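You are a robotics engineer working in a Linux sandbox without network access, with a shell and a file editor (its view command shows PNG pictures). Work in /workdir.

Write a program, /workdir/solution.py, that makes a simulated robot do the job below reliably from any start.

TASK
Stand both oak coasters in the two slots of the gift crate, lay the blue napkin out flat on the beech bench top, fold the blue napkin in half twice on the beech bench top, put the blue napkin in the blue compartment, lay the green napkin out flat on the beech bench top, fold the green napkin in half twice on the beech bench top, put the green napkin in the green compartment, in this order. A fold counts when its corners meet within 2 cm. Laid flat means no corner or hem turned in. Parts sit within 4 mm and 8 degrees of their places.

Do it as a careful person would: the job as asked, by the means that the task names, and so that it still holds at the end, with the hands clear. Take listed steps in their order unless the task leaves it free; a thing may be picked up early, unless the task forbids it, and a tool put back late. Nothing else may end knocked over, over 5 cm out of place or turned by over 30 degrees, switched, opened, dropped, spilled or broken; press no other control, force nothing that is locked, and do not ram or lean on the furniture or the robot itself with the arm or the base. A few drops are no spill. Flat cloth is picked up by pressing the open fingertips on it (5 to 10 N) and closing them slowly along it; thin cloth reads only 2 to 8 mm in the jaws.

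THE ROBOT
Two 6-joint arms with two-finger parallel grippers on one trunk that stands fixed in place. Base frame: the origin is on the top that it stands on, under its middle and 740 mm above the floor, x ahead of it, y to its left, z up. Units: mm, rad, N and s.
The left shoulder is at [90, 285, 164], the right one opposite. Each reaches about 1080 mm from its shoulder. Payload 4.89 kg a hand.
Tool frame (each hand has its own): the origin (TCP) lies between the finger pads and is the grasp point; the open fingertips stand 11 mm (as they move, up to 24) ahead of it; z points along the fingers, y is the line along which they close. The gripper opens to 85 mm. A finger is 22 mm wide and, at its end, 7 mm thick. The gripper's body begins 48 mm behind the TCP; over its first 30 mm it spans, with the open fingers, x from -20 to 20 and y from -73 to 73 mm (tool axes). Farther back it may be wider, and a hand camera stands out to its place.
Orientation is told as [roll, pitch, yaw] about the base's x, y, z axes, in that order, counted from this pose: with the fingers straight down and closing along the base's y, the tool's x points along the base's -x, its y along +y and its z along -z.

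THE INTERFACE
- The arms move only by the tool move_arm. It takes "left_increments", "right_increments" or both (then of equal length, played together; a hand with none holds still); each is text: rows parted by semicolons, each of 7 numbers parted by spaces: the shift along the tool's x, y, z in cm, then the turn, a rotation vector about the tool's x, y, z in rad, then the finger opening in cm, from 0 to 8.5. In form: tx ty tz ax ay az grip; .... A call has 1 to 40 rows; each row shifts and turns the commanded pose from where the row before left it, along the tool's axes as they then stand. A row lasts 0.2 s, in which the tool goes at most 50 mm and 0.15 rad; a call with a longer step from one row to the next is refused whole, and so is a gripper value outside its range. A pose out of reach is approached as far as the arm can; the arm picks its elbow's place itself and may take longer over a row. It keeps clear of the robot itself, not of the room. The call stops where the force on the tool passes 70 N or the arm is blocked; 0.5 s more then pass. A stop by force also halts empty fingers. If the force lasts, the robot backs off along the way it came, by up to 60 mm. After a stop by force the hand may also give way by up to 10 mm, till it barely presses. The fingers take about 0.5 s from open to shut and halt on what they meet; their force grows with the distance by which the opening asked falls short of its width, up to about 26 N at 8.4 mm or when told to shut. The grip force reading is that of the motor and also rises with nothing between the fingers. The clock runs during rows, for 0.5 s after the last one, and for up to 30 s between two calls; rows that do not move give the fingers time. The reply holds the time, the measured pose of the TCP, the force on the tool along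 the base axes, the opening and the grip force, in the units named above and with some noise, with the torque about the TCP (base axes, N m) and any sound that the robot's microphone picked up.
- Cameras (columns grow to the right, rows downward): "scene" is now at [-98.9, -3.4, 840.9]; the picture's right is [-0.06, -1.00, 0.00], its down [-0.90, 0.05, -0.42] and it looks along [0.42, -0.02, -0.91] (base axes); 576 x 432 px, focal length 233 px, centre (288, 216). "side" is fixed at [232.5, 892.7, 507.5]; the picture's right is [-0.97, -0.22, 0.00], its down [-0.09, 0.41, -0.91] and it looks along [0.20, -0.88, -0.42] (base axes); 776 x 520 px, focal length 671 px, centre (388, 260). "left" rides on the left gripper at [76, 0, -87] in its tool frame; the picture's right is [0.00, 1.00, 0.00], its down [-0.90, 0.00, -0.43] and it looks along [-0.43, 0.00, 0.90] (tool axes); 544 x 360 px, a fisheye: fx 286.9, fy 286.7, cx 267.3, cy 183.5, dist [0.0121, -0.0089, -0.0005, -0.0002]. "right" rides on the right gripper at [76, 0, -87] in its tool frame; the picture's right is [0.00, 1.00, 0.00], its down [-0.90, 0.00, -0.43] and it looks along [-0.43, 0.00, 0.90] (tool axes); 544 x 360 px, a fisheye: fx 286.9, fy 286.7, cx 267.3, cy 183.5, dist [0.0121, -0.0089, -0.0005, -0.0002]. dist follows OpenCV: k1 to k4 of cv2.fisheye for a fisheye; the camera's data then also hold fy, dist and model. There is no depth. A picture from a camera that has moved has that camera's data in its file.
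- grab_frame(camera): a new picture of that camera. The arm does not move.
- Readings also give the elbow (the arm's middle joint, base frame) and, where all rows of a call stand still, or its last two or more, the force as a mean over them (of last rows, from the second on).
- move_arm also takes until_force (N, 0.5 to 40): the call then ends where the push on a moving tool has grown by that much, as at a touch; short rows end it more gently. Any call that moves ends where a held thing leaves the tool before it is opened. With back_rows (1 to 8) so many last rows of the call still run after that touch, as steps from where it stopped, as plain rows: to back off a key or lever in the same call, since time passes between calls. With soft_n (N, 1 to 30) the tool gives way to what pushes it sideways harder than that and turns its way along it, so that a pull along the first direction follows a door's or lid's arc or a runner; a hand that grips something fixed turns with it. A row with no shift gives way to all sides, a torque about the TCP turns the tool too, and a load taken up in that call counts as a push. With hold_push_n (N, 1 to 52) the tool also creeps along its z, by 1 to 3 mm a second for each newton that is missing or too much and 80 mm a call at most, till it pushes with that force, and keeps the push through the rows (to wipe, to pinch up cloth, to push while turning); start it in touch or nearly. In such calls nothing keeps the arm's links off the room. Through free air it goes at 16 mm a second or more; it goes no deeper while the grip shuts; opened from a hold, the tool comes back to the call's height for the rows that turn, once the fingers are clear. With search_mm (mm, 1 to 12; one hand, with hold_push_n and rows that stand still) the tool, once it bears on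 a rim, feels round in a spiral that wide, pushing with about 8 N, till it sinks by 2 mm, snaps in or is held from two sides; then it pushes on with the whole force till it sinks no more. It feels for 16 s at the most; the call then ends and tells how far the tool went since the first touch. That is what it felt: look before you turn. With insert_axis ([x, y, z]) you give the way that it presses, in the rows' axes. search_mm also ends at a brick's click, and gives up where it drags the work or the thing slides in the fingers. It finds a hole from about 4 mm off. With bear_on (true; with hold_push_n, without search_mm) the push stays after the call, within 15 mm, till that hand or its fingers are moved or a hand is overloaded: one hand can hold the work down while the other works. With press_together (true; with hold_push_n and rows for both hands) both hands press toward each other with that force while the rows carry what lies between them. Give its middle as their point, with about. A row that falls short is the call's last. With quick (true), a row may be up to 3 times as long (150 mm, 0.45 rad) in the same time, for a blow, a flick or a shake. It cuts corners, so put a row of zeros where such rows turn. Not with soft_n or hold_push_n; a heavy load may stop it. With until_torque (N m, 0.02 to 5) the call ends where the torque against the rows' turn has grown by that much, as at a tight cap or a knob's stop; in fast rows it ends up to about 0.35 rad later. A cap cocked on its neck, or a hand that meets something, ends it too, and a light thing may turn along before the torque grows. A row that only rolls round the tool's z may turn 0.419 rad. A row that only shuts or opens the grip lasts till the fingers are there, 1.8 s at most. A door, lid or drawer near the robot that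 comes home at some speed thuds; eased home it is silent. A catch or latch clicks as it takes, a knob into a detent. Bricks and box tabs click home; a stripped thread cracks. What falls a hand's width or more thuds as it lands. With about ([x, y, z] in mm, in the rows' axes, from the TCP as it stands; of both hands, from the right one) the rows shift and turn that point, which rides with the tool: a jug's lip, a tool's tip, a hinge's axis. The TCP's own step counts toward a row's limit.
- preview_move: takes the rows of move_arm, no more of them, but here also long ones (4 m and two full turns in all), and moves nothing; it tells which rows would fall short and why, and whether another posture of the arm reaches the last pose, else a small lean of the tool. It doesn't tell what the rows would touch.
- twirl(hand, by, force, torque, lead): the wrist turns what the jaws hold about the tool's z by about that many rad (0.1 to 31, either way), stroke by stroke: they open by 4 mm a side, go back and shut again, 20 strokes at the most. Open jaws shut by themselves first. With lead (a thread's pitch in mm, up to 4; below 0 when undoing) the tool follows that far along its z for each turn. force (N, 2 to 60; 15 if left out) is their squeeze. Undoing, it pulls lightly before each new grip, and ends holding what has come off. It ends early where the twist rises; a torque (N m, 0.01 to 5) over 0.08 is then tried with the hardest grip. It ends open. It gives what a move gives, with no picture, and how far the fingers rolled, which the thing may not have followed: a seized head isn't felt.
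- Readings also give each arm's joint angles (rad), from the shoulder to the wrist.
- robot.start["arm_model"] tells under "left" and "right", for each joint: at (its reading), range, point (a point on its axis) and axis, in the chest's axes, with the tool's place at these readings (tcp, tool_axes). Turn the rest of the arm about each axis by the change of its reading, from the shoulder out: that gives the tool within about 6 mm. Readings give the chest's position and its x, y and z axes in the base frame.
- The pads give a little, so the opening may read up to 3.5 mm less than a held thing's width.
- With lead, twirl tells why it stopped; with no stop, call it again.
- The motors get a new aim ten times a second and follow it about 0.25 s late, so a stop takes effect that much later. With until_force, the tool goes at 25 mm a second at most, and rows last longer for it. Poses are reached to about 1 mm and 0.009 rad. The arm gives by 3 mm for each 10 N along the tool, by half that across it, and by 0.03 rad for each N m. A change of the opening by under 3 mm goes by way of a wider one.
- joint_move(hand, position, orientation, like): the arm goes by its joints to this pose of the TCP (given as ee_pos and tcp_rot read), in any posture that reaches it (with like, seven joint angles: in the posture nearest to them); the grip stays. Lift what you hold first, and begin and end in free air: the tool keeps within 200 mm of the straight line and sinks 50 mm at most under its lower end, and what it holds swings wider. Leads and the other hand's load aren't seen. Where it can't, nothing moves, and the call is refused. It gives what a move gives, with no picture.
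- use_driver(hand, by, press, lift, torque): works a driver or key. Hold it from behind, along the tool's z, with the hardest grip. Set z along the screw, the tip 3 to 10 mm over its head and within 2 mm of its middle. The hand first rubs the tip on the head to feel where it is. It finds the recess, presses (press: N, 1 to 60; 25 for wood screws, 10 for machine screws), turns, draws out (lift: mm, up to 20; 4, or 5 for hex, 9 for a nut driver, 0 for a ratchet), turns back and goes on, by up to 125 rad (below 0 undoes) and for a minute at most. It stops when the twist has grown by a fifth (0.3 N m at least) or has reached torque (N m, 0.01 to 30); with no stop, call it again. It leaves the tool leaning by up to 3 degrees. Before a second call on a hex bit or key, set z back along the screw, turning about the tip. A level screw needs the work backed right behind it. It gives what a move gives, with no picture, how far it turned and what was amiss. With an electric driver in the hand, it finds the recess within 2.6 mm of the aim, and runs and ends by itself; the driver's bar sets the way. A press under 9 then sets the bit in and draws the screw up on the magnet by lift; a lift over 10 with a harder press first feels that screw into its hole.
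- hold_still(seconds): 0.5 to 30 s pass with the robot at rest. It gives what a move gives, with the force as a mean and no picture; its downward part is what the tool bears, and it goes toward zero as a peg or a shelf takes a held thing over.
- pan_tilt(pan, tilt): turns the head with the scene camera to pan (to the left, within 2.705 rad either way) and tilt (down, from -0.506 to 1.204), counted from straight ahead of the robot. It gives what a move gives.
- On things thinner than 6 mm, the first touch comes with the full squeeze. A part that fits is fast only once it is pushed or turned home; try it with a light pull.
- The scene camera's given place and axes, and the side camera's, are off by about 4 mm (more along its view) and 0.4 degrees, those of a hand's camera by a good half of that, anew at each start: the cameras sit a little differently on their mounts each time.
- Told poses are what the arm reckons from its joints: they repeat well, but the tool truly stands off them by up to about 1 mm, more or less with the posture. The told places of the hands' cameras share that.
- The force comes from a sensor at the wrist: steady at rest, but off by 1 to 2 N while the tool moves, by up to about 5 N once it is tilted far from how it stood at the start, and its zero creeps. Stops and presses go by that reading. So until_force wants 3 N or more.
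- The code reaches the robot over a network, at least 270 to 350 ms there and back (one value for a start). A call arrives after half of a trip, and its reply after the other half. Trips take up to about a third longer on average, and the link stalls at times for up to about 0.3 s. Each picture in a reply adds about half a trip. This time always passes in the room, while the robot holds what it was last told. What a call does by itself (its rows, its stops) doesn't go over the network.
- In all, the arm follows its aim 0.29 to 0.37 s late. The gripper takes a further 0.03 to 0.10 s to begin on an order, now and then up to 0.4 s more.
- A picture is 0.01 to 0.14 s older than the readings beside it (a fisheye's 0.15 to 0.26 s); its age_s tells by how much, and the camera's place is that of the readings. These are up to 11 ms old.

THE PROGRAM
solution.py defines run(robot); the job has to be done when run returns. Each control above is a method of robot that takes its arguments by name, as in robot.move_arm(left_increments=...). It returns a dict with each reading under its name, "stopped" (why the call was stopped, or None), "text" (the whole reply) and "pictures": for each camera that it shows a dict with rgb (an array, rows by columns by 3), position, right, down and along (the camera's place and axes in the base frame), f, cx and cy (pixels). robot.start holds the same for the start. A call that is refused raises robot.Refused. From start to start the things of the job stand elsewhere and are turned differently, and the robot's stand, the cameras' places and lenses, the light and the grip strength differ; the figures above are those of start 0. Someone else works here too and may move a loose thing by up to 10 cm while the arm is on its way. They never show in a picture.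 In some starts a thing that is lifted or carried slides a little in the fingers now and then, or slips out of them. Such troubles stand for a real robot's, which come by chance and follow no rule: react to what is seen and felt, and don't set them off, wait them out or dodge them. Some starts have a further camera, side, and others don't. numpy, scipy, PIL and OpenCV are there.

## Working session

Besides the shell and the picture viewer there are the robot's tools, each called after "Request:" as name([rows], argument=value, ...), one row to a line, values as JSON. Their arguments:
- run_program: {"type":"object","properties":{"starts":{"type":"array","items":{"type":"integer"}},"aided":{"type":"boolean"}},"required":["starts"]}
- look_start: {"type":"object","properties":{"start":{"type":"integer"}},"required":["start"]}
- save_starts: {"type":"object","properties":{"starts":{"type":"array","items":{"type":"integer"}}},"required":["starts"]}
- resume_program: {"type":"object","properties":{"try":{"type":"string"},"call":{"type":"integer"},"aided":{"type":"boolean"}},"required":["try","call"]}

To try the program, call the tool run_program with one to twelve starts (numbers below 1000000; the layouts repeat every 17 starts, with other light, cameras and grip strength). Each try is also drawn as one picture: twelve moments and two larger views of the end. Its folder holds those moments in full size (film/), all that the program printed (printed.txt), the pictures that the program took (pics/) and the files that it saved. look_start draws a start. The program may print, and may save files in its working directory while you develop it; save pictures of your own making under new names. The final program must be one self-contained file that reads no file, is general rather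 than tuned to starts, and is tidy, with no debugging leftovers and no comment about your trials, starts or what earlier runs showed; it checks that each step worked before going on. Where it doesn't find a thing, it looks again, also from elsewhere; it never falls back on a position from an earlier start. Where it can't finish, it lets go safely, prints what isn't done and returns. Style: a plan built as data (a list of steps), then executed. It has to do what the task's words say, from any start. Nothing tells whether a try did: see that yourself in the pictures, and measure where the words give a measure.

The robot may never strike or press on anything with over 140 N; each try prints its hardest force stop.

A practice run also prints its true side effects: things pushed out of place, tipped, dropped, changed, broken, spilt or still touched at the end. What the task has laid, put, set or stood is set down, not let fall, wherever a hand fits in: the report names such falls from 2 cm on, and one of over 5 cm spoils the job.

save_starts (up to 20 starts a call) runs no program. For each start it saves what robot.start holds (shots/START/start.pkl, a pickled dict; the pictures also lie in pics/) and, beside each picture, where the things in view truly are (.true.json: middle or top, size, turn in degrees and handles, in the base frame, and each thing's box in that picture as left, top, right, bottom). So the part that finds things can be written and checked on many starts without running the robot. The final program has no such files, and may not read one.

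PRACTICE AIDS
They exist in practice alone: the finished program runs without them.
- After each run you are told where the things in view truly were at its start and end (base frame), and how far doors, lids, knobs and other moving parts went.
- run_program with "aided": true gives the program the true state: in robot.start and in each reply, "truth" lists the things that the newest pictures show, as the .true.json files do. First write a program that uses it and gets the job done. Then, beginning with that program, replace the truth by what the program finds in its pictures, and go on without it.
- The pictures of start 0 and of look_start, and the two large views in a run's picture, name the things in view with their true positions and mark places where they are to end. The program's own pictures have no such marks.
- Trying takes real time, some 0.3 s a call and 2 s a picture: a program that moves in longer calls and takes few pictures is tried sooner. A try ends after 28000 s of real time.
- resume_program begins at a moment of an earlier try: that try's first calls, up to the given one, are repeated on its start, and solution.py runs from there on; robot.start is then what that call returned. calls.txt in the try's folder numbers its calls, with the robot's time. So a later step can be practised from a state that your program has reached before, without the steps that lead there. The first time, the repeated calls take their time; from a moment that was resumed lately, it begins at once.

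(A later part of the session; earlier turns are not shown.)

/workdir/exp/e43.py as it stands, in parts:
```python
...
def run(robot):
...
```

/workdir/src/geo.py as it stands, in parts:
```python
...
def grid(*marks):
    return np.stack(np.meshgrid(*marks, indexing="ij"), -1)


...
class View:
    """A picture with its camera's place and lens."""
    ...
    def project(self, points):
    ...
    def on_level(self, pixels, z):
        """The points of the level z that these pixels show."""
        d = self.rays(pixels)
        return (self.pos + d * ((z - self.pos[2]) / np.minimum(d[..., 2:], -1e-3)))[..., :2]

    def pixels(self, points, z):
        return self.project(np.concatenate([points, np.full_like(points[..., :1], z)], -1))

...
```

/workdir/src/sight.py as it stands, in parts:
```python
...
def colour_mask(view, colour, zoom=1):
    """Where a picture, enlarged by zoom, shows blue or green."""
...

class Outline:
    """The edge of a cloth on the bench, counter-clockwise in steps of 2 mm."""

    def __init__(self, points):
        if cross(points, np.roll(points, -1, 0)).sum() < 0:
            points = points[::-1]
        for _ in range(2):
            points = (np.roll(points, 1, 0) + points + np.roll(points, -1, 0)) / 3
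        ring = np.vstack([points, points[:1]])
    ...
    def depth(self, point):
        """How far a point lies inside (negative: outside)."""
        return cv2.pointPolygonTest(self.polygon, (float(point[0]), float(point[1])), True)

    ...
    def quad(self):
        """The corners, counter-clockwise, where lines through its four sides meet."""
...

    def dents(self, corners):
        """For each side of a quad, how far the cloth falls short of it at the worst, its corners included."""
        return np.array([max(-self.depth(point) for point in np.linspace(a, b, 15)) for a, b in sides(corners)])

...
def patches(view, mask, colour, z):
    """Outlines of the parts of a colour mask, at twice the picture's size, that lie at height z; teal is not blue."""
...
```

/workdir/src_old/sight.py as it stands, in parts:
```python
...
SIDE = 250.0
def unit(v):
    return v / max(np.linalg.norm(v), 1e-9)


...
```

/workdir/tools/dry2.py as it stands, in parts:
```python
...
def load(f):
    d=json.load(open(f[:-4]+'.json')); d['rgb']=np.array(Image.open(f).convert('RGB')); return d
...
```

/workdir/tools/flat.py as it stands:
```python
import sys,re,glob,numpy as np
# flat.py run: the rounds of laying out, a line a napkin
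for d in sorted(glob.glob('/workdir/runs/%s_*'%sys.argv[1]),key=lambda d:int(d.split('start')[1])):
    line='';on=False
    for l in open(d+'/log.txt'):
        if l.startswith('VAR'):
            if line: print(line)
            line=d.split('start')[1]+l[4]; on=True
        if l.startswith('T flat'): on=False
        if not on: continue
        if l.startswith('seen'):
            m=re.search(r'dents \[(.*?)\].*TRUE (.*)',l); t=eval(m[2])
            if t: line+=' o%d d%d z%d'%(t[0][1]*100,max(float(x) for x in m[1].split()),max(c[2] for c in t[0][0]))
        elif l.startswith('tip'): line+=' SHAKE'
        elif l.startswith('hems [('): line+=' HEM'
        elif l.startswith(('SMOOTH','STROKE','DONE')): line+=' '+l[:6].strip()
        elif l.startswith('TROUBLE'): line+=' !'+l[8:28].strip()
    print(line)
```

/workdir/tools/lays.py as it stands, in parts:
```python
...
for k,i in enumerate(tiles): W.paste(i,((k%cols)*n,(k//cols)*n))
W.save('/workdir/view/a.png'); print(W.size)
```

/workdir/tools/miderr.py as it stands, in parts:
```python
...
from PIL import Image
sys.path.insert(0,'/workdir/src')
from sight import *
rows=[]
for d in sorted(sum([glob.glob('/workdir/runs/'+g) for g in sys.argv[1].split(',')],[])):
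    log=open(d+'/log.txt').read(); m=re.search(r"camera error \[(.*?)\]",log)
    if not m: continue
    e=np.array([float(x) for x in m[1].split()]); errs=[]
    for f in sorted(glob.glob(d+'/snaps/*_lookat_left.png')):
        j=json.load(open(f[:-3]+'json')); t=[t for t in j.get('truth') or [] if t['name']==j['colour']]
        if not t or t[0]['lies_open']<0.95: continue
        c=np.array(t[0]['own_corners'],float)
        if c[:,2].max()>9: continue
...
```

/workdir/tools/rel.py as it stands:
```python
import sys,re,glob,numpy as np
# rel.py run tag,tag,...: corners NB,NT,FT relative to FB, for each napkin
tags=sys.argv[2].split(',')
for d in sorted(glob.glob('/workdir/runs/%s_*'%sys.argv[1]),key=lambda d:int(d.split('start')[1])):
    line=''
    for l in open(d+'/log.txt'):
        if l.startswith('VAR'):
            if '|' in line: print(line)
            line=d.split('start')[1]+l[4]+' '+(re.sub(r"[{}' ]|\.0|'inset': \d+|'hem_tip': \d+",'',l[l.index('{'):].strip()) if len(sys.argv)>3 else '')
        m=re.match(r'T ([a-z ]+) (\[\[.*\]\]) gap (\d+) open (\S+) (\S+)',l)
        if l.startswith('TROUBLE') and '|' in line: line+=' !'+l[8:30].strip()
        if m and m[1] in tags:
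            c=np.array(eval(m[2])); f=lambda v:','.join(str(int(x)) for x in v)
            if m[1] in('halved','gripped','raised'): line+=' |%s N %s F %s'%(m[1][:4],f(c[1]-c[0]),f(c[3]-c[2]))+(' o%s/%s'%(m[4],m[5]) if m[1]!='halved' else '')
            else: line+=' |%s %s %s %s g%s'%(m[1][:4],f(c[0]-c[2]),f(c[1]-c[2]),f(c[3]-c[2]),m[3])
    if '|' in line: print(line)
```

```bash
cd /workdir; sed -n 255,305p src/napkin.py; cat src/coasters.py; python3 tools/rel.py 042 halved,gripped,turned,quartered v; python3 tools/flat.py 042
```

```text
    def turn_over(self, starts, ends, depth):
        """Carries the pinched end of a napkin over to its other end, lets go and pushes the pleat over."""
        def at(part, height, lean=0.0, gap=0.0, beyond=0.0):
            blend = {hand: Grip(*[a + (b - a) * part for a, b in zip(starts[hand], ends[hand])]) for hand in starts}
            return {hand: fingers_at(grip, grip.inward * beyond, height + VAR["ridge"] * (hand == "right") * part, gap, grip.inward * lean)
                    for hand, grip in blend.items()}

        lean, hover = VAR["lean2"], VAR["hover"]
        self.arms.move(at(0.1, 25), at(0.35, 58), step=12)
        tell(self.arms, "raised", ["left"])  #dev
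        self.arms.move(at(0.6, 62, lean / 3), at(0.88, 34, lean), at(1, VAR["land"], lean), step=12)
        tell(self.arms, "landed", ["left"])  #dev
        self.arms.holding.clear()
        self.arms.move(at(1, VAR["land"] + 2, lean, 8), at(1, VAR["land"] + 4, lean, 18), at(1, 42, lean, 18, 4), step=6)
        tell(self.arms, "opened", ["left"])  #dev
        if hover:
            self.arms.move(*[at(1, height, 0.18, 18, beyond) for beyond, height in
                             ((-34, 42), (-34, hover + 6), (-28, hover), (depth - 16, hover), (depth - 16, 40))], step=9)
        self.arms.route({hand: self.arms.aim[hand].but(z=130) for hand in starts})

    def carry_into(self, hand, start, end):
        """Lifts a folded napkin by the edge that is pinched and draws it over the crate's rim on to the floor."""
        def at(grip, back, height, gap=0.0):
            return {hand: fingers_at(grip, grip.inward * back, height, gap)}

        self.arms.move(at(start, 3, 25), at(start, 25, 80), at(start, 45, 135), step=12)
        tell(self.arms, "lifted", [hand])  #dev
        self.arms.route(at(start, 60, 215), at(end, VAR["into"][0][0], 215), at(end, *VAR["into"][0]), step=30)
        tell(self.arms, "carried", [hand])  #dev
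        if VAR.get("peek"): peek(self.arms, hand, "hang")  #dev
        self.arms.move(*[at(end, *point) for point in VAR["into"][1:]], at(end, 0, FLOOR_TOP + 7), step=12)
        tell(self.arms, "lowered", [hand])  #dev
        self.unpinch({hand: end}, max(VAR["bite"] - 6, 16), slide=1.0, level=FLOOR_TOP + 2)

    def set_down(self):
        """Lays whatever cloth is still held on the bench, with one hand."""
        arms = self.arms
        aloft = [hand for hand in arms.holding if arms.aim[hand].pos[2] > 70]
        holder = max(aloft, key=lambda hand: arms.aim[hand].pos[2], default=None)
        arms.holding = {holder: CLOTH_HOLD} if holder else {}
        if holder:
            arms.park([OTHER[holder]])
            way = np.array([0.0, OUTWARD[holder]])
            grip = Grip(np.array([WORK_SPOT[0], 0.0]), -way, 0.0)
            arms.route({holder: arms.aim[holder].but(z=max(arms.aim[holder].pos[2], 380))},
                       {holder: fingers_at(grip, -140 * way, 355, 0)})
            arms.move(*[{holder: fingers_at(grip, way * y, z, 0)} for y, z in ((-120, 270), (120, 8))], step=20)
            self.release([holder], way)


# ---------------------------------------------------------------- the napkins
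from bench import *  #src
# ---------------------------------------------------------------- the coasters

GRASP_Z, CARRY_Z = COASTER_TOP - 2, 200.0
SEATED_BELOW = 107.0  # height of the TCP; a coaster that rests on the crate's rim holds it near 124
SHIFTS = sorted(grid([0, 3, -3, 6, -6], [0, 1.3, -1.3, 2.6, -2.6]).reshape(-1, 2),
                key=lambda shift: length(shift / [3.2, 1.3]))[:15]


class Coasters:
    """Takes the coasters from their holder and stands them in the slots, with the left hand."""

    def __init__(self, bench):
        self.bench, self.arms = bench, bench.arms
        self.edge_colour = None
        self.taken_from = None  # where the coaster in the hand stood

    def stands_in(self, slot):
        """Whether a coaster hides the pale block at the far end of a slot."""
        self.bench.look_at_crate()
        say(self.arms, "slots", "oak coaster", [])  #dev
        return self.bench.crate_colour(np.arange(52.0, 66.0), slot + np.arange(-3.0, 4.0))[0] < -0.45

    def look_for(self, guess, reach, turns):
        view = self.bench.look("left")
        offs = (log_colours(view) - self.edge_colour) / [0.35, 0.075, 0.2]
        likeness = np.exp(-0.5 * (offs ** 2).sum(-1)).astype(np.float32)
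        view.blank(likeness, self.bench.crate, CRATE + 6, [0, RIM_TOP])
        view.blank(likeness, self.bench.crate, (52, 24), [RIM_TOP, COASTER_TOP + 4])
        edge = find_edge(view, likeness, guess, reach, turns)
        log("edge", edge.middle, "%.1f deg, score %.2f" % (np.degrees(edge.yaw), edge.score), "true", truth(self.arms, "oak coaster"))  #dev
        return edge if edge.score > 0.3 else None

    def look_closely(self, edge):
        """Follows a coaster until a look from just above finds it where it is expected."""
        for _ in range(4):
            yaw = nearest_angle(edge.yaw, 0, np.pi)
            place = np.minimum(edge.middle + 22 * heading(yaw), [665, np.inf])
            self.arms.route({"left": Pose([*place, 165], turned(yaw), 60)})
            guess = Place(edge.middle, yaw)
            edge = self.look_for(guess, 16, degrees_within(15, 5)) or self.look_for(guess, 120, degrees_within(45, 5))
            if edge is None or length(edge.middle - guess.middle) < 12:
                return edge
        return None

    def find(self):
        """A coaster that stands outside the crate."""
        y = self.bench.crate.middle[1]
        for spot in ((500, y + 450), (480, y + 300), (380, y + 400), (500, y + 550), (330, y + 100)):
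            self.arms.route({"left": Pose([spot[0] + 20, spot[1] - 20, 300], turned(0, 0.3), OPEN)})
            edge = self.look_for(Place(spot, 0), 200, degrees_within(90, 6))
            edge = edge and self.look_closely(edge)
            if edge:
                return edge
        raise Trouble("no upright coaster is to be seen outside the crate")

    def take(self):
        arms, edge = self.arms, self.find()
        grasp = Pose([*edge.middle, GRASP_Z], turned(edge.yaw), 36)
        arms.route({"left": grasp.but(z=135)})
        if arms.move({"left": grasp}, step=5, until_force=6):
            raise Trouble("a finger met something beside the coaster")
        arms.move({"left": grasp.but(grip=0)})
        say(arms, "grasp", "oak coaster", ["left"])  #dev
        if not 6 < arms.opening("left") < 14:
            raise Trouble("the fingers did not shut on a coaster")
        arms.holding["left"], self.taken_from = 5.0, edge
        self.bench.obstacles.append((edge, (58, 30)))
        arms.move({"left": grasp.but(z=125, grip=0)}, step=8)
        arms.route({"left": grasp.but(z=CARRY_Z, grip=0)}, step=30)

    def lower_into(self, slot):
        """Feels for a slot with the held coaster and lets go once it is seated."""
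        arms = self.arms
        for shift in SHIFTS:
            over = Pose([*slot.at(shift), arms.aim["left"].pos[2]], turned(slot.yaw), 0)
            arms.move({"left": over}, step=20)
            arms.move({"left": over.but(z=88)}, step=4, until_force=6)
            say(arms, "lowered %s" % shift, "oak coaster", ["left"])  #dev
            reached = arms.aim["left"]
            if reached.pos[2] < SEATED_BELOW:
                self.let_go()
                return True
            arms.move({"left": reached.but(z=max(reached.pos[2], 124) + 5)}, step=10)
        arms.route({"left": arms.aim["left"].but(z=CARRY_Z)})
        return False

    def let_go(self):
        self.arms.holding.clear()
        self.taken_from, loose = None, self.arms.aim["left"].but(grip=17)
        self.arms.move({"left": loose})
        self.arms.move({"left": loose.but(z=145)}, step=12)
        self.arms.route({"left": loose.but(z=CARRY_Z, grip=OPEN)})

    def put_back(self):
        """Returns a coaster that is still in the hand to its holder."""
        if self.taken_from and self.arms.holding:
            self.arms.route({"left": self.arms.aim["left"].but(z=CARRY_Z)},
                            {"left": Pose([*self.taken_from.middle, CARRY_Z], turned(self.taken_from.yaw), 0)})
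            if not self.lower_into(self.taken_from):
                self.arms.move({"left": self.arms.aim["left"].but(z=88)}, step=4, until_force=6)
                self.let_go()
        self.taken_from = None

    def stand(self, slot):
        middle_wall = self.bench.crate_colour(np.arange(-80.0, 80.0), np.arange(-2.0, 3.0))
        if self.edge_colour is None:
            self.edge_colour = middle_wall + [0.14, -0.07, 0.12]
        self.take()
        for _ in range(2):
            crate = self.bench.look_at_crate()
            if self.lower_into(Place(crate.at([0, slot]), crate.yaw)):
                return
        raise Trouble("the coaster does not go into its slot")
84b inset:26 |halv N -7,7,2 F 1,24,-9 |grip N 1,7,1 F 0,24,-10 o1.9/2.9 |turn -86,-18,-4 13,19,-1 0,24,-9 g106 |quar -5,8,12 15,13,0 0,22,-3 g24
84g inset:26,flap:19,sweep:85,open3:80 |halv N -2,-4,0 F -29,-24,21 |grip N 11,-4,1 F -29,-24,21 o1.9/2.4 |turn -107,0,12 -68,10,14 -19,-7,23 g108 |quar -38,-7,13 0,4,26 -3,4,5 g42
85b hem_tip:40,open2:32,flap:8 |halv N -4,0,0 F -1,3,2 |grip N 14,4,0 F -3,4,2 o1.9/2.5 |turn -6,-7,16 11,-1,1 0,2,1 g23 |quar -2,-6,15 11,-1,0 -1,3,1 g20
85g hem_tip:40,open2:40,flap:5,hover:0,open3:80 |halv N 6,1,3 F -1,-1,1 |grip N 12,3,1 F -2,0,1 o8.7/5.6 |turn -46,-12,13 -20,-9,26 2,-1,0 g51 |quar 8,-8,10 6,-6,7 2,0,0 g15
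86b inset:26,flap:19,sweep:85,across:0 |halv N 10,22,0 F 11,3,0 |grip N 11,23,0 F 11,2,0 o3.1/2.7 |turn -59,-32,15 5,5,0 13,2,1 g81 |quar 11,-17,8 14,4,0 13,-1,0 g23
86g inset:26,open3:44,across:0,spot:[12,12] |halv N -1,-3,0 F -50,-33,9 |grip N 5,-3,1 F -50,-33,10 o2.0/3.1 |turn -20,-14,33 -7,-1,12 -48,-38,3 g61 |quar -2,0,28 -1,-1,13 -46,-32,6 g59
88b inset:26,open3:40,spot:[12,12] |halv N -5,3,1 F 0,4,1 |grip N -4,4,2 F -2,5,0 o2.9/3.2 |turn -7,-3,9 0,0,10 0,3,2 g12 |quar 0,-5,14 0,-1,9 0,1,1 g15
90b inset:26,flap:19,sweep:85,open3:80 |halv N -18,-25,-3 F -26,6,0 |grip N -14,-19,-9 F -26,5,0 o3.7/3.3 |turn -33,-15,18 -47,-18,11 -22,4,0 g52 |quar -10,-5,5 -10,-21,9 -21,5,0 g30
90g inset:26 |halv N 1,7,0 F 45,50,0 |grip N 3,7,1 F 44,49,1 o2.2/1.9 |turn -81,-47,4 34,44,11 47,60,4 g167 |quar -44,-72,7 43,44,3 48,60,1 g161
91b hem_tip:40,open2:40,flap:5,hover:0,open3:80 |halv N -11,5,0 F -10,33,0 |grip N -4,6,2 F -10,30,0 o2.9/2.3 |turn -48,10,5 -37,24,16 -10,33,0 g49 |quar -17,18,16 -1,26,26 -7,35,0 g37
92b inset:26,open3:44,across:0,spot:[12,12] |halv N -13,-3,1 F -14,32,0 |grip N -9,1,5 F -17,33,0 o2.2/3.6 |turn -96,-22,5 -3,19,0 -14,31,0 g102 |quar -23,27,12 3,25,0 -13,32,0 g37
92g inset:26,flap:19,sweep:85,across:0 |halv N -1,-4,0 F 0,-1,14 |grip N 0,-2,2 F -1,0,14 o3.6/3.2 |turn -77,-6,4 -69,-4,4 1,-4,18 g79 |quar -14,-4,19 6,-1,11 6,0,5 g25
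93b hem_tip:40,open2:32,flap:8,open3:44,across:0,spot:[12,12] |halv N 21,-2,15 F 8,37,0 |grip N 23,-15,-10 F 9,37,0 o6.7/2.4 |turn -78,-20,35 -3,11,25 23,35,-4 g121 |quar 16,12,31 11,9,28 15,37,-6 g45
93g hem_tip:40,open2:40,flap:5,hover:0,across:0 |halv N 4,-3,10 F -2,3,0 |grip N 2,-1,1 F -3,3,0 o2.9/4.0 |turn -53,-32,24 -36,-3,21 -3,3,0 g66 |quar 0,-13,31 1,-6,1 -1,2,0 g34
94b inset:26,flap:19,sweep:85,spot:[8,22] |halv N 10,-4,13 F -1,-1,4 |grip N 8,-4,6 F 0,-1,4 o8.9/2.4 |turn -82,-9,4 -50,-13,19 0,-1,3 g83 |quar -26,-3,25 -20,-6,6 1,-2,2 g36
94g inset:26,open3:40,spot:[12,12] |halv N 3,2,0 F -25,-18,23 |grip N 11,1,1 F -25,-19,23 o2.7/2.7 |turn -55,11,11 -43,14,10 -28,-8,21 g57 |quar -36,0,26 -32,10,21 -22,-3,21 g44
95b hem_tip:40,open2:40,flap:5,hover:0,spot:[8,22] |halv N -10,2,0 F 32,50,0 |grip N -6,5,3 F 33,51,0 o2.0/3.1 |turn -36,54,15 -14,59,8 33,61,-2 g71 |quar -4,51,12 21,53,13 32,61,1 g69
95g hem_tip:40,open2:32,flap:8,open3:40,spot:[12,12] |halv N -2,-3,0 F -1,-5,7 |grip N 6,-2,1 F -2,-5,6 o2.0/3.1 |turn -1,-17,29 8,-8,3 -1,-4,3 g34 |quar 5,-7,10 8,-8,3 0,-3,3 g13
84b o23 d20 z9 SHAKE o73 d31 z32 HEM o94 d14 z2 SMOOTH o97 d11 z1
84g o25 d13 z63 SHAKE o62 d19 z8 HEM o95 d27 z18 SMOOTH o97 d29 z19
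85b o23 d19 z9 SHAKE o49 d104 z4 HEM o90 d9 z7 SMOOTH o97 d5 z5 DONE n
85g o19 d24 z42 SHAKE o50 d92 z2 HEM o95 d5 z4 SMOOTH o96 d4 z4 DONE n
86b o23 d22 z9 SHAKE o46 d13 z25 HEM o93 d7 z20 SMOOTH o94 d9 z18
86g o35 d30 z7 SHAKE o68 d33 z14 HEM o91 d33 z12 SMOOTH o96 d35 z12
87b o23 d19 z9 SHAKE o79 d25 z2 HEM o86 d19 z9 SMOOTH o94 d12 z3 SHAKE o62 d154 z16
88b o23 d20 z9 SHAKE o74 d32 z16 HEM o94 d10 z1 SMOOTH o98 d5 z1 DONE n
88g o21 d25 z12 SHAKE o28 d18 z22 SHAKE o42 d18 z5 HEM o44 d12 z3
89b o23 d19 z9 SHAKE o45 d20 z6 HEM o51 d40 z7 HEM !the right hand lost o48 d32 z12 SHAKE o52 d37 z5
90b o23 d21 z9 SHAKE o46 d21 z6 HEM o76 d20 z6 HEM o92 d10 z6
90g o28 d23 z23 SHAKE o35 d17 z4 SHAKE o76 d24 z11 HEM o92 d21 z5
91b o23 d20 z9 SHAKE o62 d37 z3 HEM o89 d15 z3 SMOOTH o92 d10 z3
91g o18 d23 z27 SHAKE o48 d13 z6 HEM o80 d20 z10 SMOOTH o80 d25 z4
92b o23 d19 z9 SHAKE o49 d8 z2 HEM o95 d5 z9 SMOOTH o99 d3 z5 DONE n
92g o39 d31 z11 SHAKE o72 d23 z13 HEM o89 d28 z23 SMOOTH o96 d30 z18 STROKE o97 d7 z13 DONE n
93b o23 d23 z9 SHAKE o42 d35 z15 SHAKE o69 d47 z4 HEM o92 d17 z28
93g o17 d26 z41 SHAKE o56 d5 z13 HEM o96 d8 z10 SMOOTH o98 d7 z11 DONE n
94b o23 d19 z9 SHAKE o63 d11 z2 HEM o97 d8 z10 SMOOTH o99 d5 z8 DONE n
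94g o31 d15 z10 SHAKE o79 d33 z17 HEM o93 d27 z23 SMOOTH o95 d27 z23
95b o23 d20 z9 SHAKE o62 d9 z14 HEM o96 d5 z3 SMOOTH o97 d5 z4 DONE n
95g o22 d18 z52 SHAKE o62 d18 z15 HEM o73 d8 z12 HEM o94 d5 z10
```

```bash
cd /workdir; cp src/napkin.py src_old/napkin_046.py
python3 - <<'E'
import re
p='src/sight.py'; s=open(p).read()
s=s.replace('''    def dents(self, corners):''','''    def tips(self):
        """The corners of its quad, each moved to where the edges beside it truly run."""
        corners, found = self.quad(), []
        for before, corner, after in zip(np.roll(corners, 1, 0), corners, np.roll(corners, -1, 0)):
            ways = np.array([unit(before - corner), unit(after - corner)])
            local = ((self.points - corner) @ np.linalg.pinv(ways)).T
            beside = [off[(along > NEAR[0]) & (along < NEAR[1]) & (np.abs(off) < 13)] for off, along in (local, local[::-1])]
            found.append(corner + [np.median(offs) if len(offs) else 0.0 for offs in beside] @ ways)
        return np.array(found)

    def dents(self, corners):''')
s=s.replace('class Outline:','NEAR = [14, 60]\nclass Outline:')
open(p,'w').write(s)
E
cat > tools/miderr2.py <<'E'
import sys,glob,json,re,numpy as np
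from PIL import Image
sys.path.insert(0,'/workdir/src')
import sight
from sight import *
data=[]
for d in sorted(sum([glob.glob('/workdir/runs/'+g) for g in sys.argv[1].split(',')],[])):
    log=open(d+'/log.txt').read(); m=re.search(r"camera error \[(.*?)\]",log)
    if not m: continue
    e=np.array([float(x) for x in m[1].split()])
    for f in sorted(glob.glob(d+'/snaps/*_lookat_left.png')):
        j=json.load(open(f[:-3]+'json')); t=[t for t in j.get('truth') or [] if t['name']==j['colour']]
        if not t or t[0]['lies_open']<0.95: continue
        c=np.array(t[0]['own_corners'],float)
        if c[:,2].max()>9: continue
        j['rgb']=np.array(Image.open(f).convert('RGB')); v=View(j); v.pos-=np.r_[e,0]; col=j['colour'].split()[0]
        os_=patches(v,colour_mask(v,col,2),col,3.0); o=max(os_,key=lambda o:o.depth(c[:,:2].mean(0)))
        if o.area>1.05*SIDE**2: continue
        c=c[sorted(range(4),key=lambda k:(c[k,0]>c[:,0].mean(),c[k,1]>c[:,1].mean()))][:,:2]
        data.append((d[-11:-8]+d[-2:],o,c,e))
for near in (None,(14,60),(10,40),(8,30),(6,24)):
    rows=[]
    for name,o,c,e in data:
        if near: sight.NEAR[:]=near
        q=o.tips() if near else o.quad()
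        qq=np.array([q[np.linalg.norm(q-p,axis=1).argmin()] for p in c]); mid=c.mean(0)
        rows.append(np.r_[(qq[:2]-c[:2]).mean(0),(qq[2:]-c[2:]).mean(0),((qq-c)*np.sign(c-mid)).mean(0)])
        if near==(10,40) and len(sys.argv)>2: print(name,e,rows[-1].round(1))
    rows=np.array(rows); print(near,len(rows),'mean',rows.mean(0).round(1),'sd',rows.std(0).round(1))
E
python3 tools/miderr2.py '040_*,041_*,042_*' v
```

```text
None 95 mean [ 1.5  0.7 -1.2  0.9 -1.3  0.2] sd [3.9 3.5 2.9 3.2 2.7 2.7]
(14, 60) 95 mean [ 1.1  0.5 -0.8  0.7 -0.9 -0.2] sd [3.6 3.2 3.  2.7 2.5 2.5]
04056 [-0.7  0.1] [ 3.7 -2.2 -1.9  0.9 -2.8 -2.2]
04056 [-0.7  0.1] [ 4.2 -1.7 -1.4  1.9 -2.8 -2. ]
04056 [-0.7  0.1] [ 0.7 -2.4 -3.4  4.2 -2.  -1.1]
04057 [-0.5 -0.8] [ 6.6 -1.1 -3.6 -1.7 -5.1 -3.3]
04057 [-0.5 -0.8] [ 6.   0.5 -4.2 -0.3 -5.1 -2.9]
04057 [-0.5 -0.8] [ 5.8  2.1 -3.   4.5 -4.4 -2.4]
04057 [-0.5 -0.8] [ 5.6  1.3 -3.2  3.5 -4.4 -2.7]
04057 [-0.5 -0.8] [ 2.5  6.2 -1.7 -0.6 -2.1  1. ]
04057 [-0.5 -0.8] [ 2.5  6.7 -1.6  0.9 -2.1  0.7]
04058 [0.9 0. ] [ 3.4  0.5 -0.1  3.9 -1.8 -2.2]
04058 [0.9 0. ] [ 2.8 -0.5 -0.3  3.1 -1.6 -1.9]
04059 [1.7 1.5] [ 3.1  0.3 -0.   0.6 -1.6 -0.4]
04059 [1.7 1.5] [ 3.4  0.7  0.1  0.4 -1.7  0. ]
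04059 [1.7 1.5] [ 0.7 -0.8 -0.7  0.4 -0.7 -1.2]
04059 [1.7 1.5] [ 0.8 -1.6 -0.6  0.1 -0.7 -1.1]
04060 [ 0.7 -1.1] [-5.1  9.5  3.5  1.6  4.3  3.9]
04060 [ 0.7 -1.1] [-4.6 10.3  3.5  1.6  4.1  4.4]
04060 [ 0.7 -1.1] [ 2.2 -3.   6.3  3.   2.   1.7]
04060 [ 0.7 -1.1] [ 2.7 -3.5  6.5  2.9  1.9  1.9]
04060 [ 0.7 -1.1] [ 4.2 -2.7  1.   2.2 -1.6  1.8]
04062 [-4.  -1.2] [-0.6 -1.  -1.3  2.1 -0.4 -0.8]
04062 [-4.  -1.2] [-0.1 -1.  -0.7  2.  -0.3 -0.6]
04062 [-4.  -1.2] [ 0.4 -0.6 -1.9  1.3 -1.1 -1. ]
04062 [-4.  -1.2] [ 0.5 -0.9 -1.7  1.  -1.1 -0.7]
04062 [-4.  -1.2] [-0.1 -2.1  4.2  9.8  2.2  4.7]
04062 [-4.  -1.2] [-0.4 -1.6  4.2  9.6  2.3  4.4]
04062 [-4.  -1.2] [-10.5   5.7  -1.2   1.1   4.7   2.5]
04062 [-4.  -1.2] [-10.6   5.4  -1.1   0.6   4.7   2.6]
04062 [-4.  -1.2] [-8.7  5.8 -0.8 -0.3  3.9  2.3]
04062 [-4.  -1.2] [-9.1  5.6 -0.9 -0.3  4.1  2.4]
04062 [-4.  -1.2] [-5.4 -7.1 -1.9  0.6  1.7  4.5]
04062 [-4.  -1.2] [-5.4 -6.9 -1.8  0.5  1.8  4.4]
04063 [3.5 0.9] [ 0.2 -1.  -1.8 -2.7 -1.  -2.5]
04063 [3.5 0.9] [ 0.5 -0.5 -1.5 -2.3 -1.  -2.4]
04063 [3.5 0.9] [ 1.6 -1.5 -3.9 -2.3 -2.8 -1.6]
04063 [3.5 0.9] [ 1.7 -0.7 -3.8 -1.3 -2.7 -1.8]
04064 [-2.9 -2.1] [-1.1 -1.2 -1.2 -0.5 -0.1 -2.2]
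04064 [-2.9 -2.1] [-1.1 -1.3 -1.2 -0.1 -0.1 -2.4]
04064 [-2.9 -2.1] [ 0.4 -2.2 -2.2 -1.2 -1.3 -1.4]
04064 [-2.9 -2.1] [ 0.5 -1.6 -1.9 -0.3 -1.2 -1.5]
04065 [ 1.3 -0. ] [ 1.4  1.8 -2.8  1.7 -2.1 -1.6]
04065 [ 1.3 -0. ] [ 1.2  0.9 -2.6  1.2 -1.9 -1.2]
04065 [ 1.3 -0. ] [ 2.3  2.9 -4.5  4.3 -3.4 -0.8]
04065 [ 1.3 -0. ] [ 2.   2.1 -4.7  3.7 -3.4 -0.5]
04065 [ 1.3 -0. ] [ 1.5  4.  -3.9  2.9 -2.7 -0.8]
04065 [ 1.3 -0. ] [ 1.4  3.3 -3.8  2.  -2.6 -0.6]
04066 [-2.9  0. ] [ 1.6 -0.  -2.   1.5 -1.8 -2.4]
04066 [-2.9  0. ] [ 1.8 -0.5 -1.4  1.  -1.6 -2.3]
04066 [-2.9  0. ] [ 2.5 -0.2 -2.7  0.3 -2.6 -1.7]
04066 [-2.9  0. ] [ 2.5 -0.8 -2.8 -0.3 -2.6 -1.8]
04067 [-2.1 -2.9] [ 0.2  1.8 -3.   0.2 -1.6 -2.4]
04067 [-2.1 -2.9] [ 0.5  1.2 -2.8 -0.4 -1.7 -2.2]
04172 [ 0.9 -1.9] [ 1.8 -3.7 -3.4 -1.2 -2.6 -2.3]
04172 [ 0.9 -1.9] [ 1.9 -3.4 -3.4 -0.8 -2.6 -2.1]
04173 [-0.7  0.4] [ 0.6 -0.7 -2.3 -1.  -1.4 -2.4]
04173 [-0.7  0.4] [ 0.9 -0.6 -2.  -1.4 -1.4 -1.8]
04174 [0.5 0.7] [ 6.  -0.  -1.3  0.6 -3.6 -3.9]
04174 [0.5 0.7] [ 5.5  1.3 -1.8  2.  -3.7 -3.9]
04174 [0.5 0.7] [ 5.7  0.  -1.5  1.8 -3.6 -2.5]
04174 [0.5 0.7] [ 5.7  1.  -1.6  3.  -3.6 -2.8]
04174 [0.5 0.7] [ 5.9  0.8 -2.7  2.5 -4.3 -2.8]
04174 [0.5 0.7] [ 5.7  1.7 -2.5  3.6 -4.1 -2.8]
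04178 [-0.2 -0.2] [ 0.6  2.8  3.5 -2.4  1.5  4.3]
04178 [-0.2 -0.2] [ 0.6  2.   3.7 -2.7  1.6  4.2]
04178 [-0.2 -0.2] [ 0.7  2.7  5.6 -2.7  2.4  2.9]
04178 [-0.2 -0.2] [ 0.6  2.4  5.6 -2.4  2.5  3. ]
04178 [-0.2 -0.2] [ 0.6  3.1  5.6 -2.1  2.5  2.8]
04178 [-0.2 -0.2] [ 0.8  2.4  5.7 -2.3  2.5  2.9]
04178 [-0.2 -0.2] [ 0.9  2.7  6.  -2.1  2.5  3.1]
04178 [-0.2 -0.2] [ 0.6  2.5  6.  -2.   2.7  3. ]
04178 [-0.2 -0.2] [-7.1 -4.   2.1 -2.9  4.6  0.4]
04181 [-4.2 -0.9] [ 0.3  1.2 -4.  -1.8 -2.2 -0. ]
04181 [-4.2 -0.9] [ 0.4  1.  -3.9 -2.3 -2.1 -0.1]
04182 [-2.1  2.5] [ 1.9  1.  -4.6  3.7 -3.2 -1.6]
04182 [-2.1  2.5] [ 1.5  0.4 -4.6  3.2 -3.  -1.2]
04284 [ 1.2 -2.3] [ 0.9 -2.9 -2.  -2.7 -1.4 -0.6]
04284 [ 1.2 -2.3] [ 1.2 -3.1 -1.8 -2.3 -1.5 -0.4]
04285 [-0.6  0.5] [ 2.   2.  -0.5 -0.4 -1.3  0.7]
04285 [-0.6  0.5] [ 2.2  1.8 -0.4 -0.6 -1.3  0.7]
04285 [-0.6  0.5] [ 2.5  0.9 -1.  -0.5 -1.8 -0. ]
04285 [-0.6  0.5] [ 2.6  1.  -0.3  0.1 -1.5  0.3]
04285 [-0.6  0.5] [ 2.9  0.8 -0.8 -0.  -1.8 -0. ]
04285 [-0.6  0.5] [ 2.9  0.9 -0.8  0.2 -1.8  0.2]
04288 [-0.1 -0.3] [ 2.1 -0.6 -4.1 -0.6 -3.1 -1.2]
04288 [-0.1 -0.3] [ 1.4  0.5 -4.6  0.6 -3.  -1.2]
04292 [ 1.6 -1. ] [ 0.  -3.5  1.2 -3.7  0.6 -1.9]
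04292 [ 1.6 -1. ] [-0.3 -3.6  1.  -3.7  0.6 -1.7]
04292 [ 1.6 -1. ] [ 0.9 -3.1 -1.6 -3.  -1.2 -2.1]
04292 [ 1.6 -1. ] [ 0.2 -3.2 -1.9 -3.  -1.  -1.9]
04294 [-0.1  0. ] [ 1.1  2.7 -2.5  2.2 -1.8 -1.3]
04294 [-0.1  0. ] [ 1.   2.6 -2.2  2.3 -1.6 -0.8]
04295 [-2.4 -0.1] [ 0.3  1.1  3.7  2.2  1.7 -2.2]
04295 [-2.4 -0.1] [ 0.2  1.4  3.7  2.1  1.7 -1.9]
04295 [-2.4 -0.1] [ 0.2  1.4  1.3  2.3  0.6 -0.5]
04295 [-2.4 -0.1] [ 0.1  1.1  0.7  1.9  0.3 -0.4]
(10, 40) 95 mean [ 0.9  0.4 -0.8  0.6 -0.9 -0.4] sd [3.3 2.9 2.9 2.5 2.4 2.2]
(8, 30) 95 mean [ 1.2  0.5 -1.1  0.4 -1.1 -0.6] sd [2.8 2.6 2.6 2.4 2.1 1.9]
(6, 24) 95 mean [ 1.3  0.4 -1.3  0.3 -1.3 -0.7] sd [2.6 2.4 2.4 2.2 1.9 1.7]
```

```bash
cd /workdir; cat > tools/cornerview.py <<'E'
import sys,glob,json,re,numpy as np,cv2
from PIL import Image
sys.path.insert(0,'/workdir/src')
import sight
from sight import *
sight.NEAR[:]=(8,30)
rows=[]
for g in sys.argv[1:]:
    d=glob.glob('/workdir/runs/'+g.replace('_','_start'))[0]
    log=open(d+'/log.txt').read(); m=re.search(r"camera error \[(.*?)\]",log)
    e=np.array([float(x) for x in m[1].split()]); last=None
    for f in sorted(glob.glob(d+'/snaps/*_lookat_left.png')):
        j=json.load(open(f[:-3]+'json')); t=[t for t in j.get('truth') or [] if t['name']==j['colour']]
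        if not t or t[0]['lies_open']<0.95: continue
        c=np.array(t[0]['own_corners'],float)
        if c[:,2].max()>9: continue
        if last is None or last[1]['colour']==j['colour']: last=(f,j,c)
    f,j,c=last
    j['rgb']=np.array(Image.open(f).convert('RGB')); v=View(j); v.pos-=np.r_[e,0]; col=j['colour'].split()[0]
    o=max(patches(v,colour_mask(v,col,2),col,3.0),key=lambda o:o.depth(c[:,:2].mean(0))); q=o.tips()
    c=c[sorted(range(4),key=lambda k:(c[k,0]>c[:,0].mean(),c[k,1]>c[:,1].mean()))]
    tiles=[]
    for p in c:
        res=0.25; m=np.arange(-30,30,res); pts=p[:2]-grid(m,m)
        im=cv2.remap(v.rgb,v.pixels(pts,3.0).astype(np.float32),None,cv2.INTER_CUBIC)
        px=lambda a:tuple(int(x) for x in np.round(((p[:2]-a+30)/res)[::-1]))
        for a in o.points: cv2.circle(im,px(a),1,(255,255,0),-1)
        cv2.drawMarker(im,px(v.on_level(v.project(p),3.0)),(255,0,0),cv2.MARKER_CROSS,14,1)
        cv2.drawMarker(im,px(q[np.linalg.norm(q-p[:2],axis=1).argmin()]),(0,0,0),cv2.MARKER_TILTED_CROSS,10,1)
        cv2.putText(im,'%s %s'%(g,p.round().astype(int).tolist()),(2,12),0,0.4,(0,0,0)); tiles.append(im)
    rows.append(np.hstack(tiles))
Image.fromarray(np.vstack(rows)).save('view/a.png')
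E
python3 tools/cornerview.py 042_92 042_94 041_74 040_67
```

```text
(no output)
```

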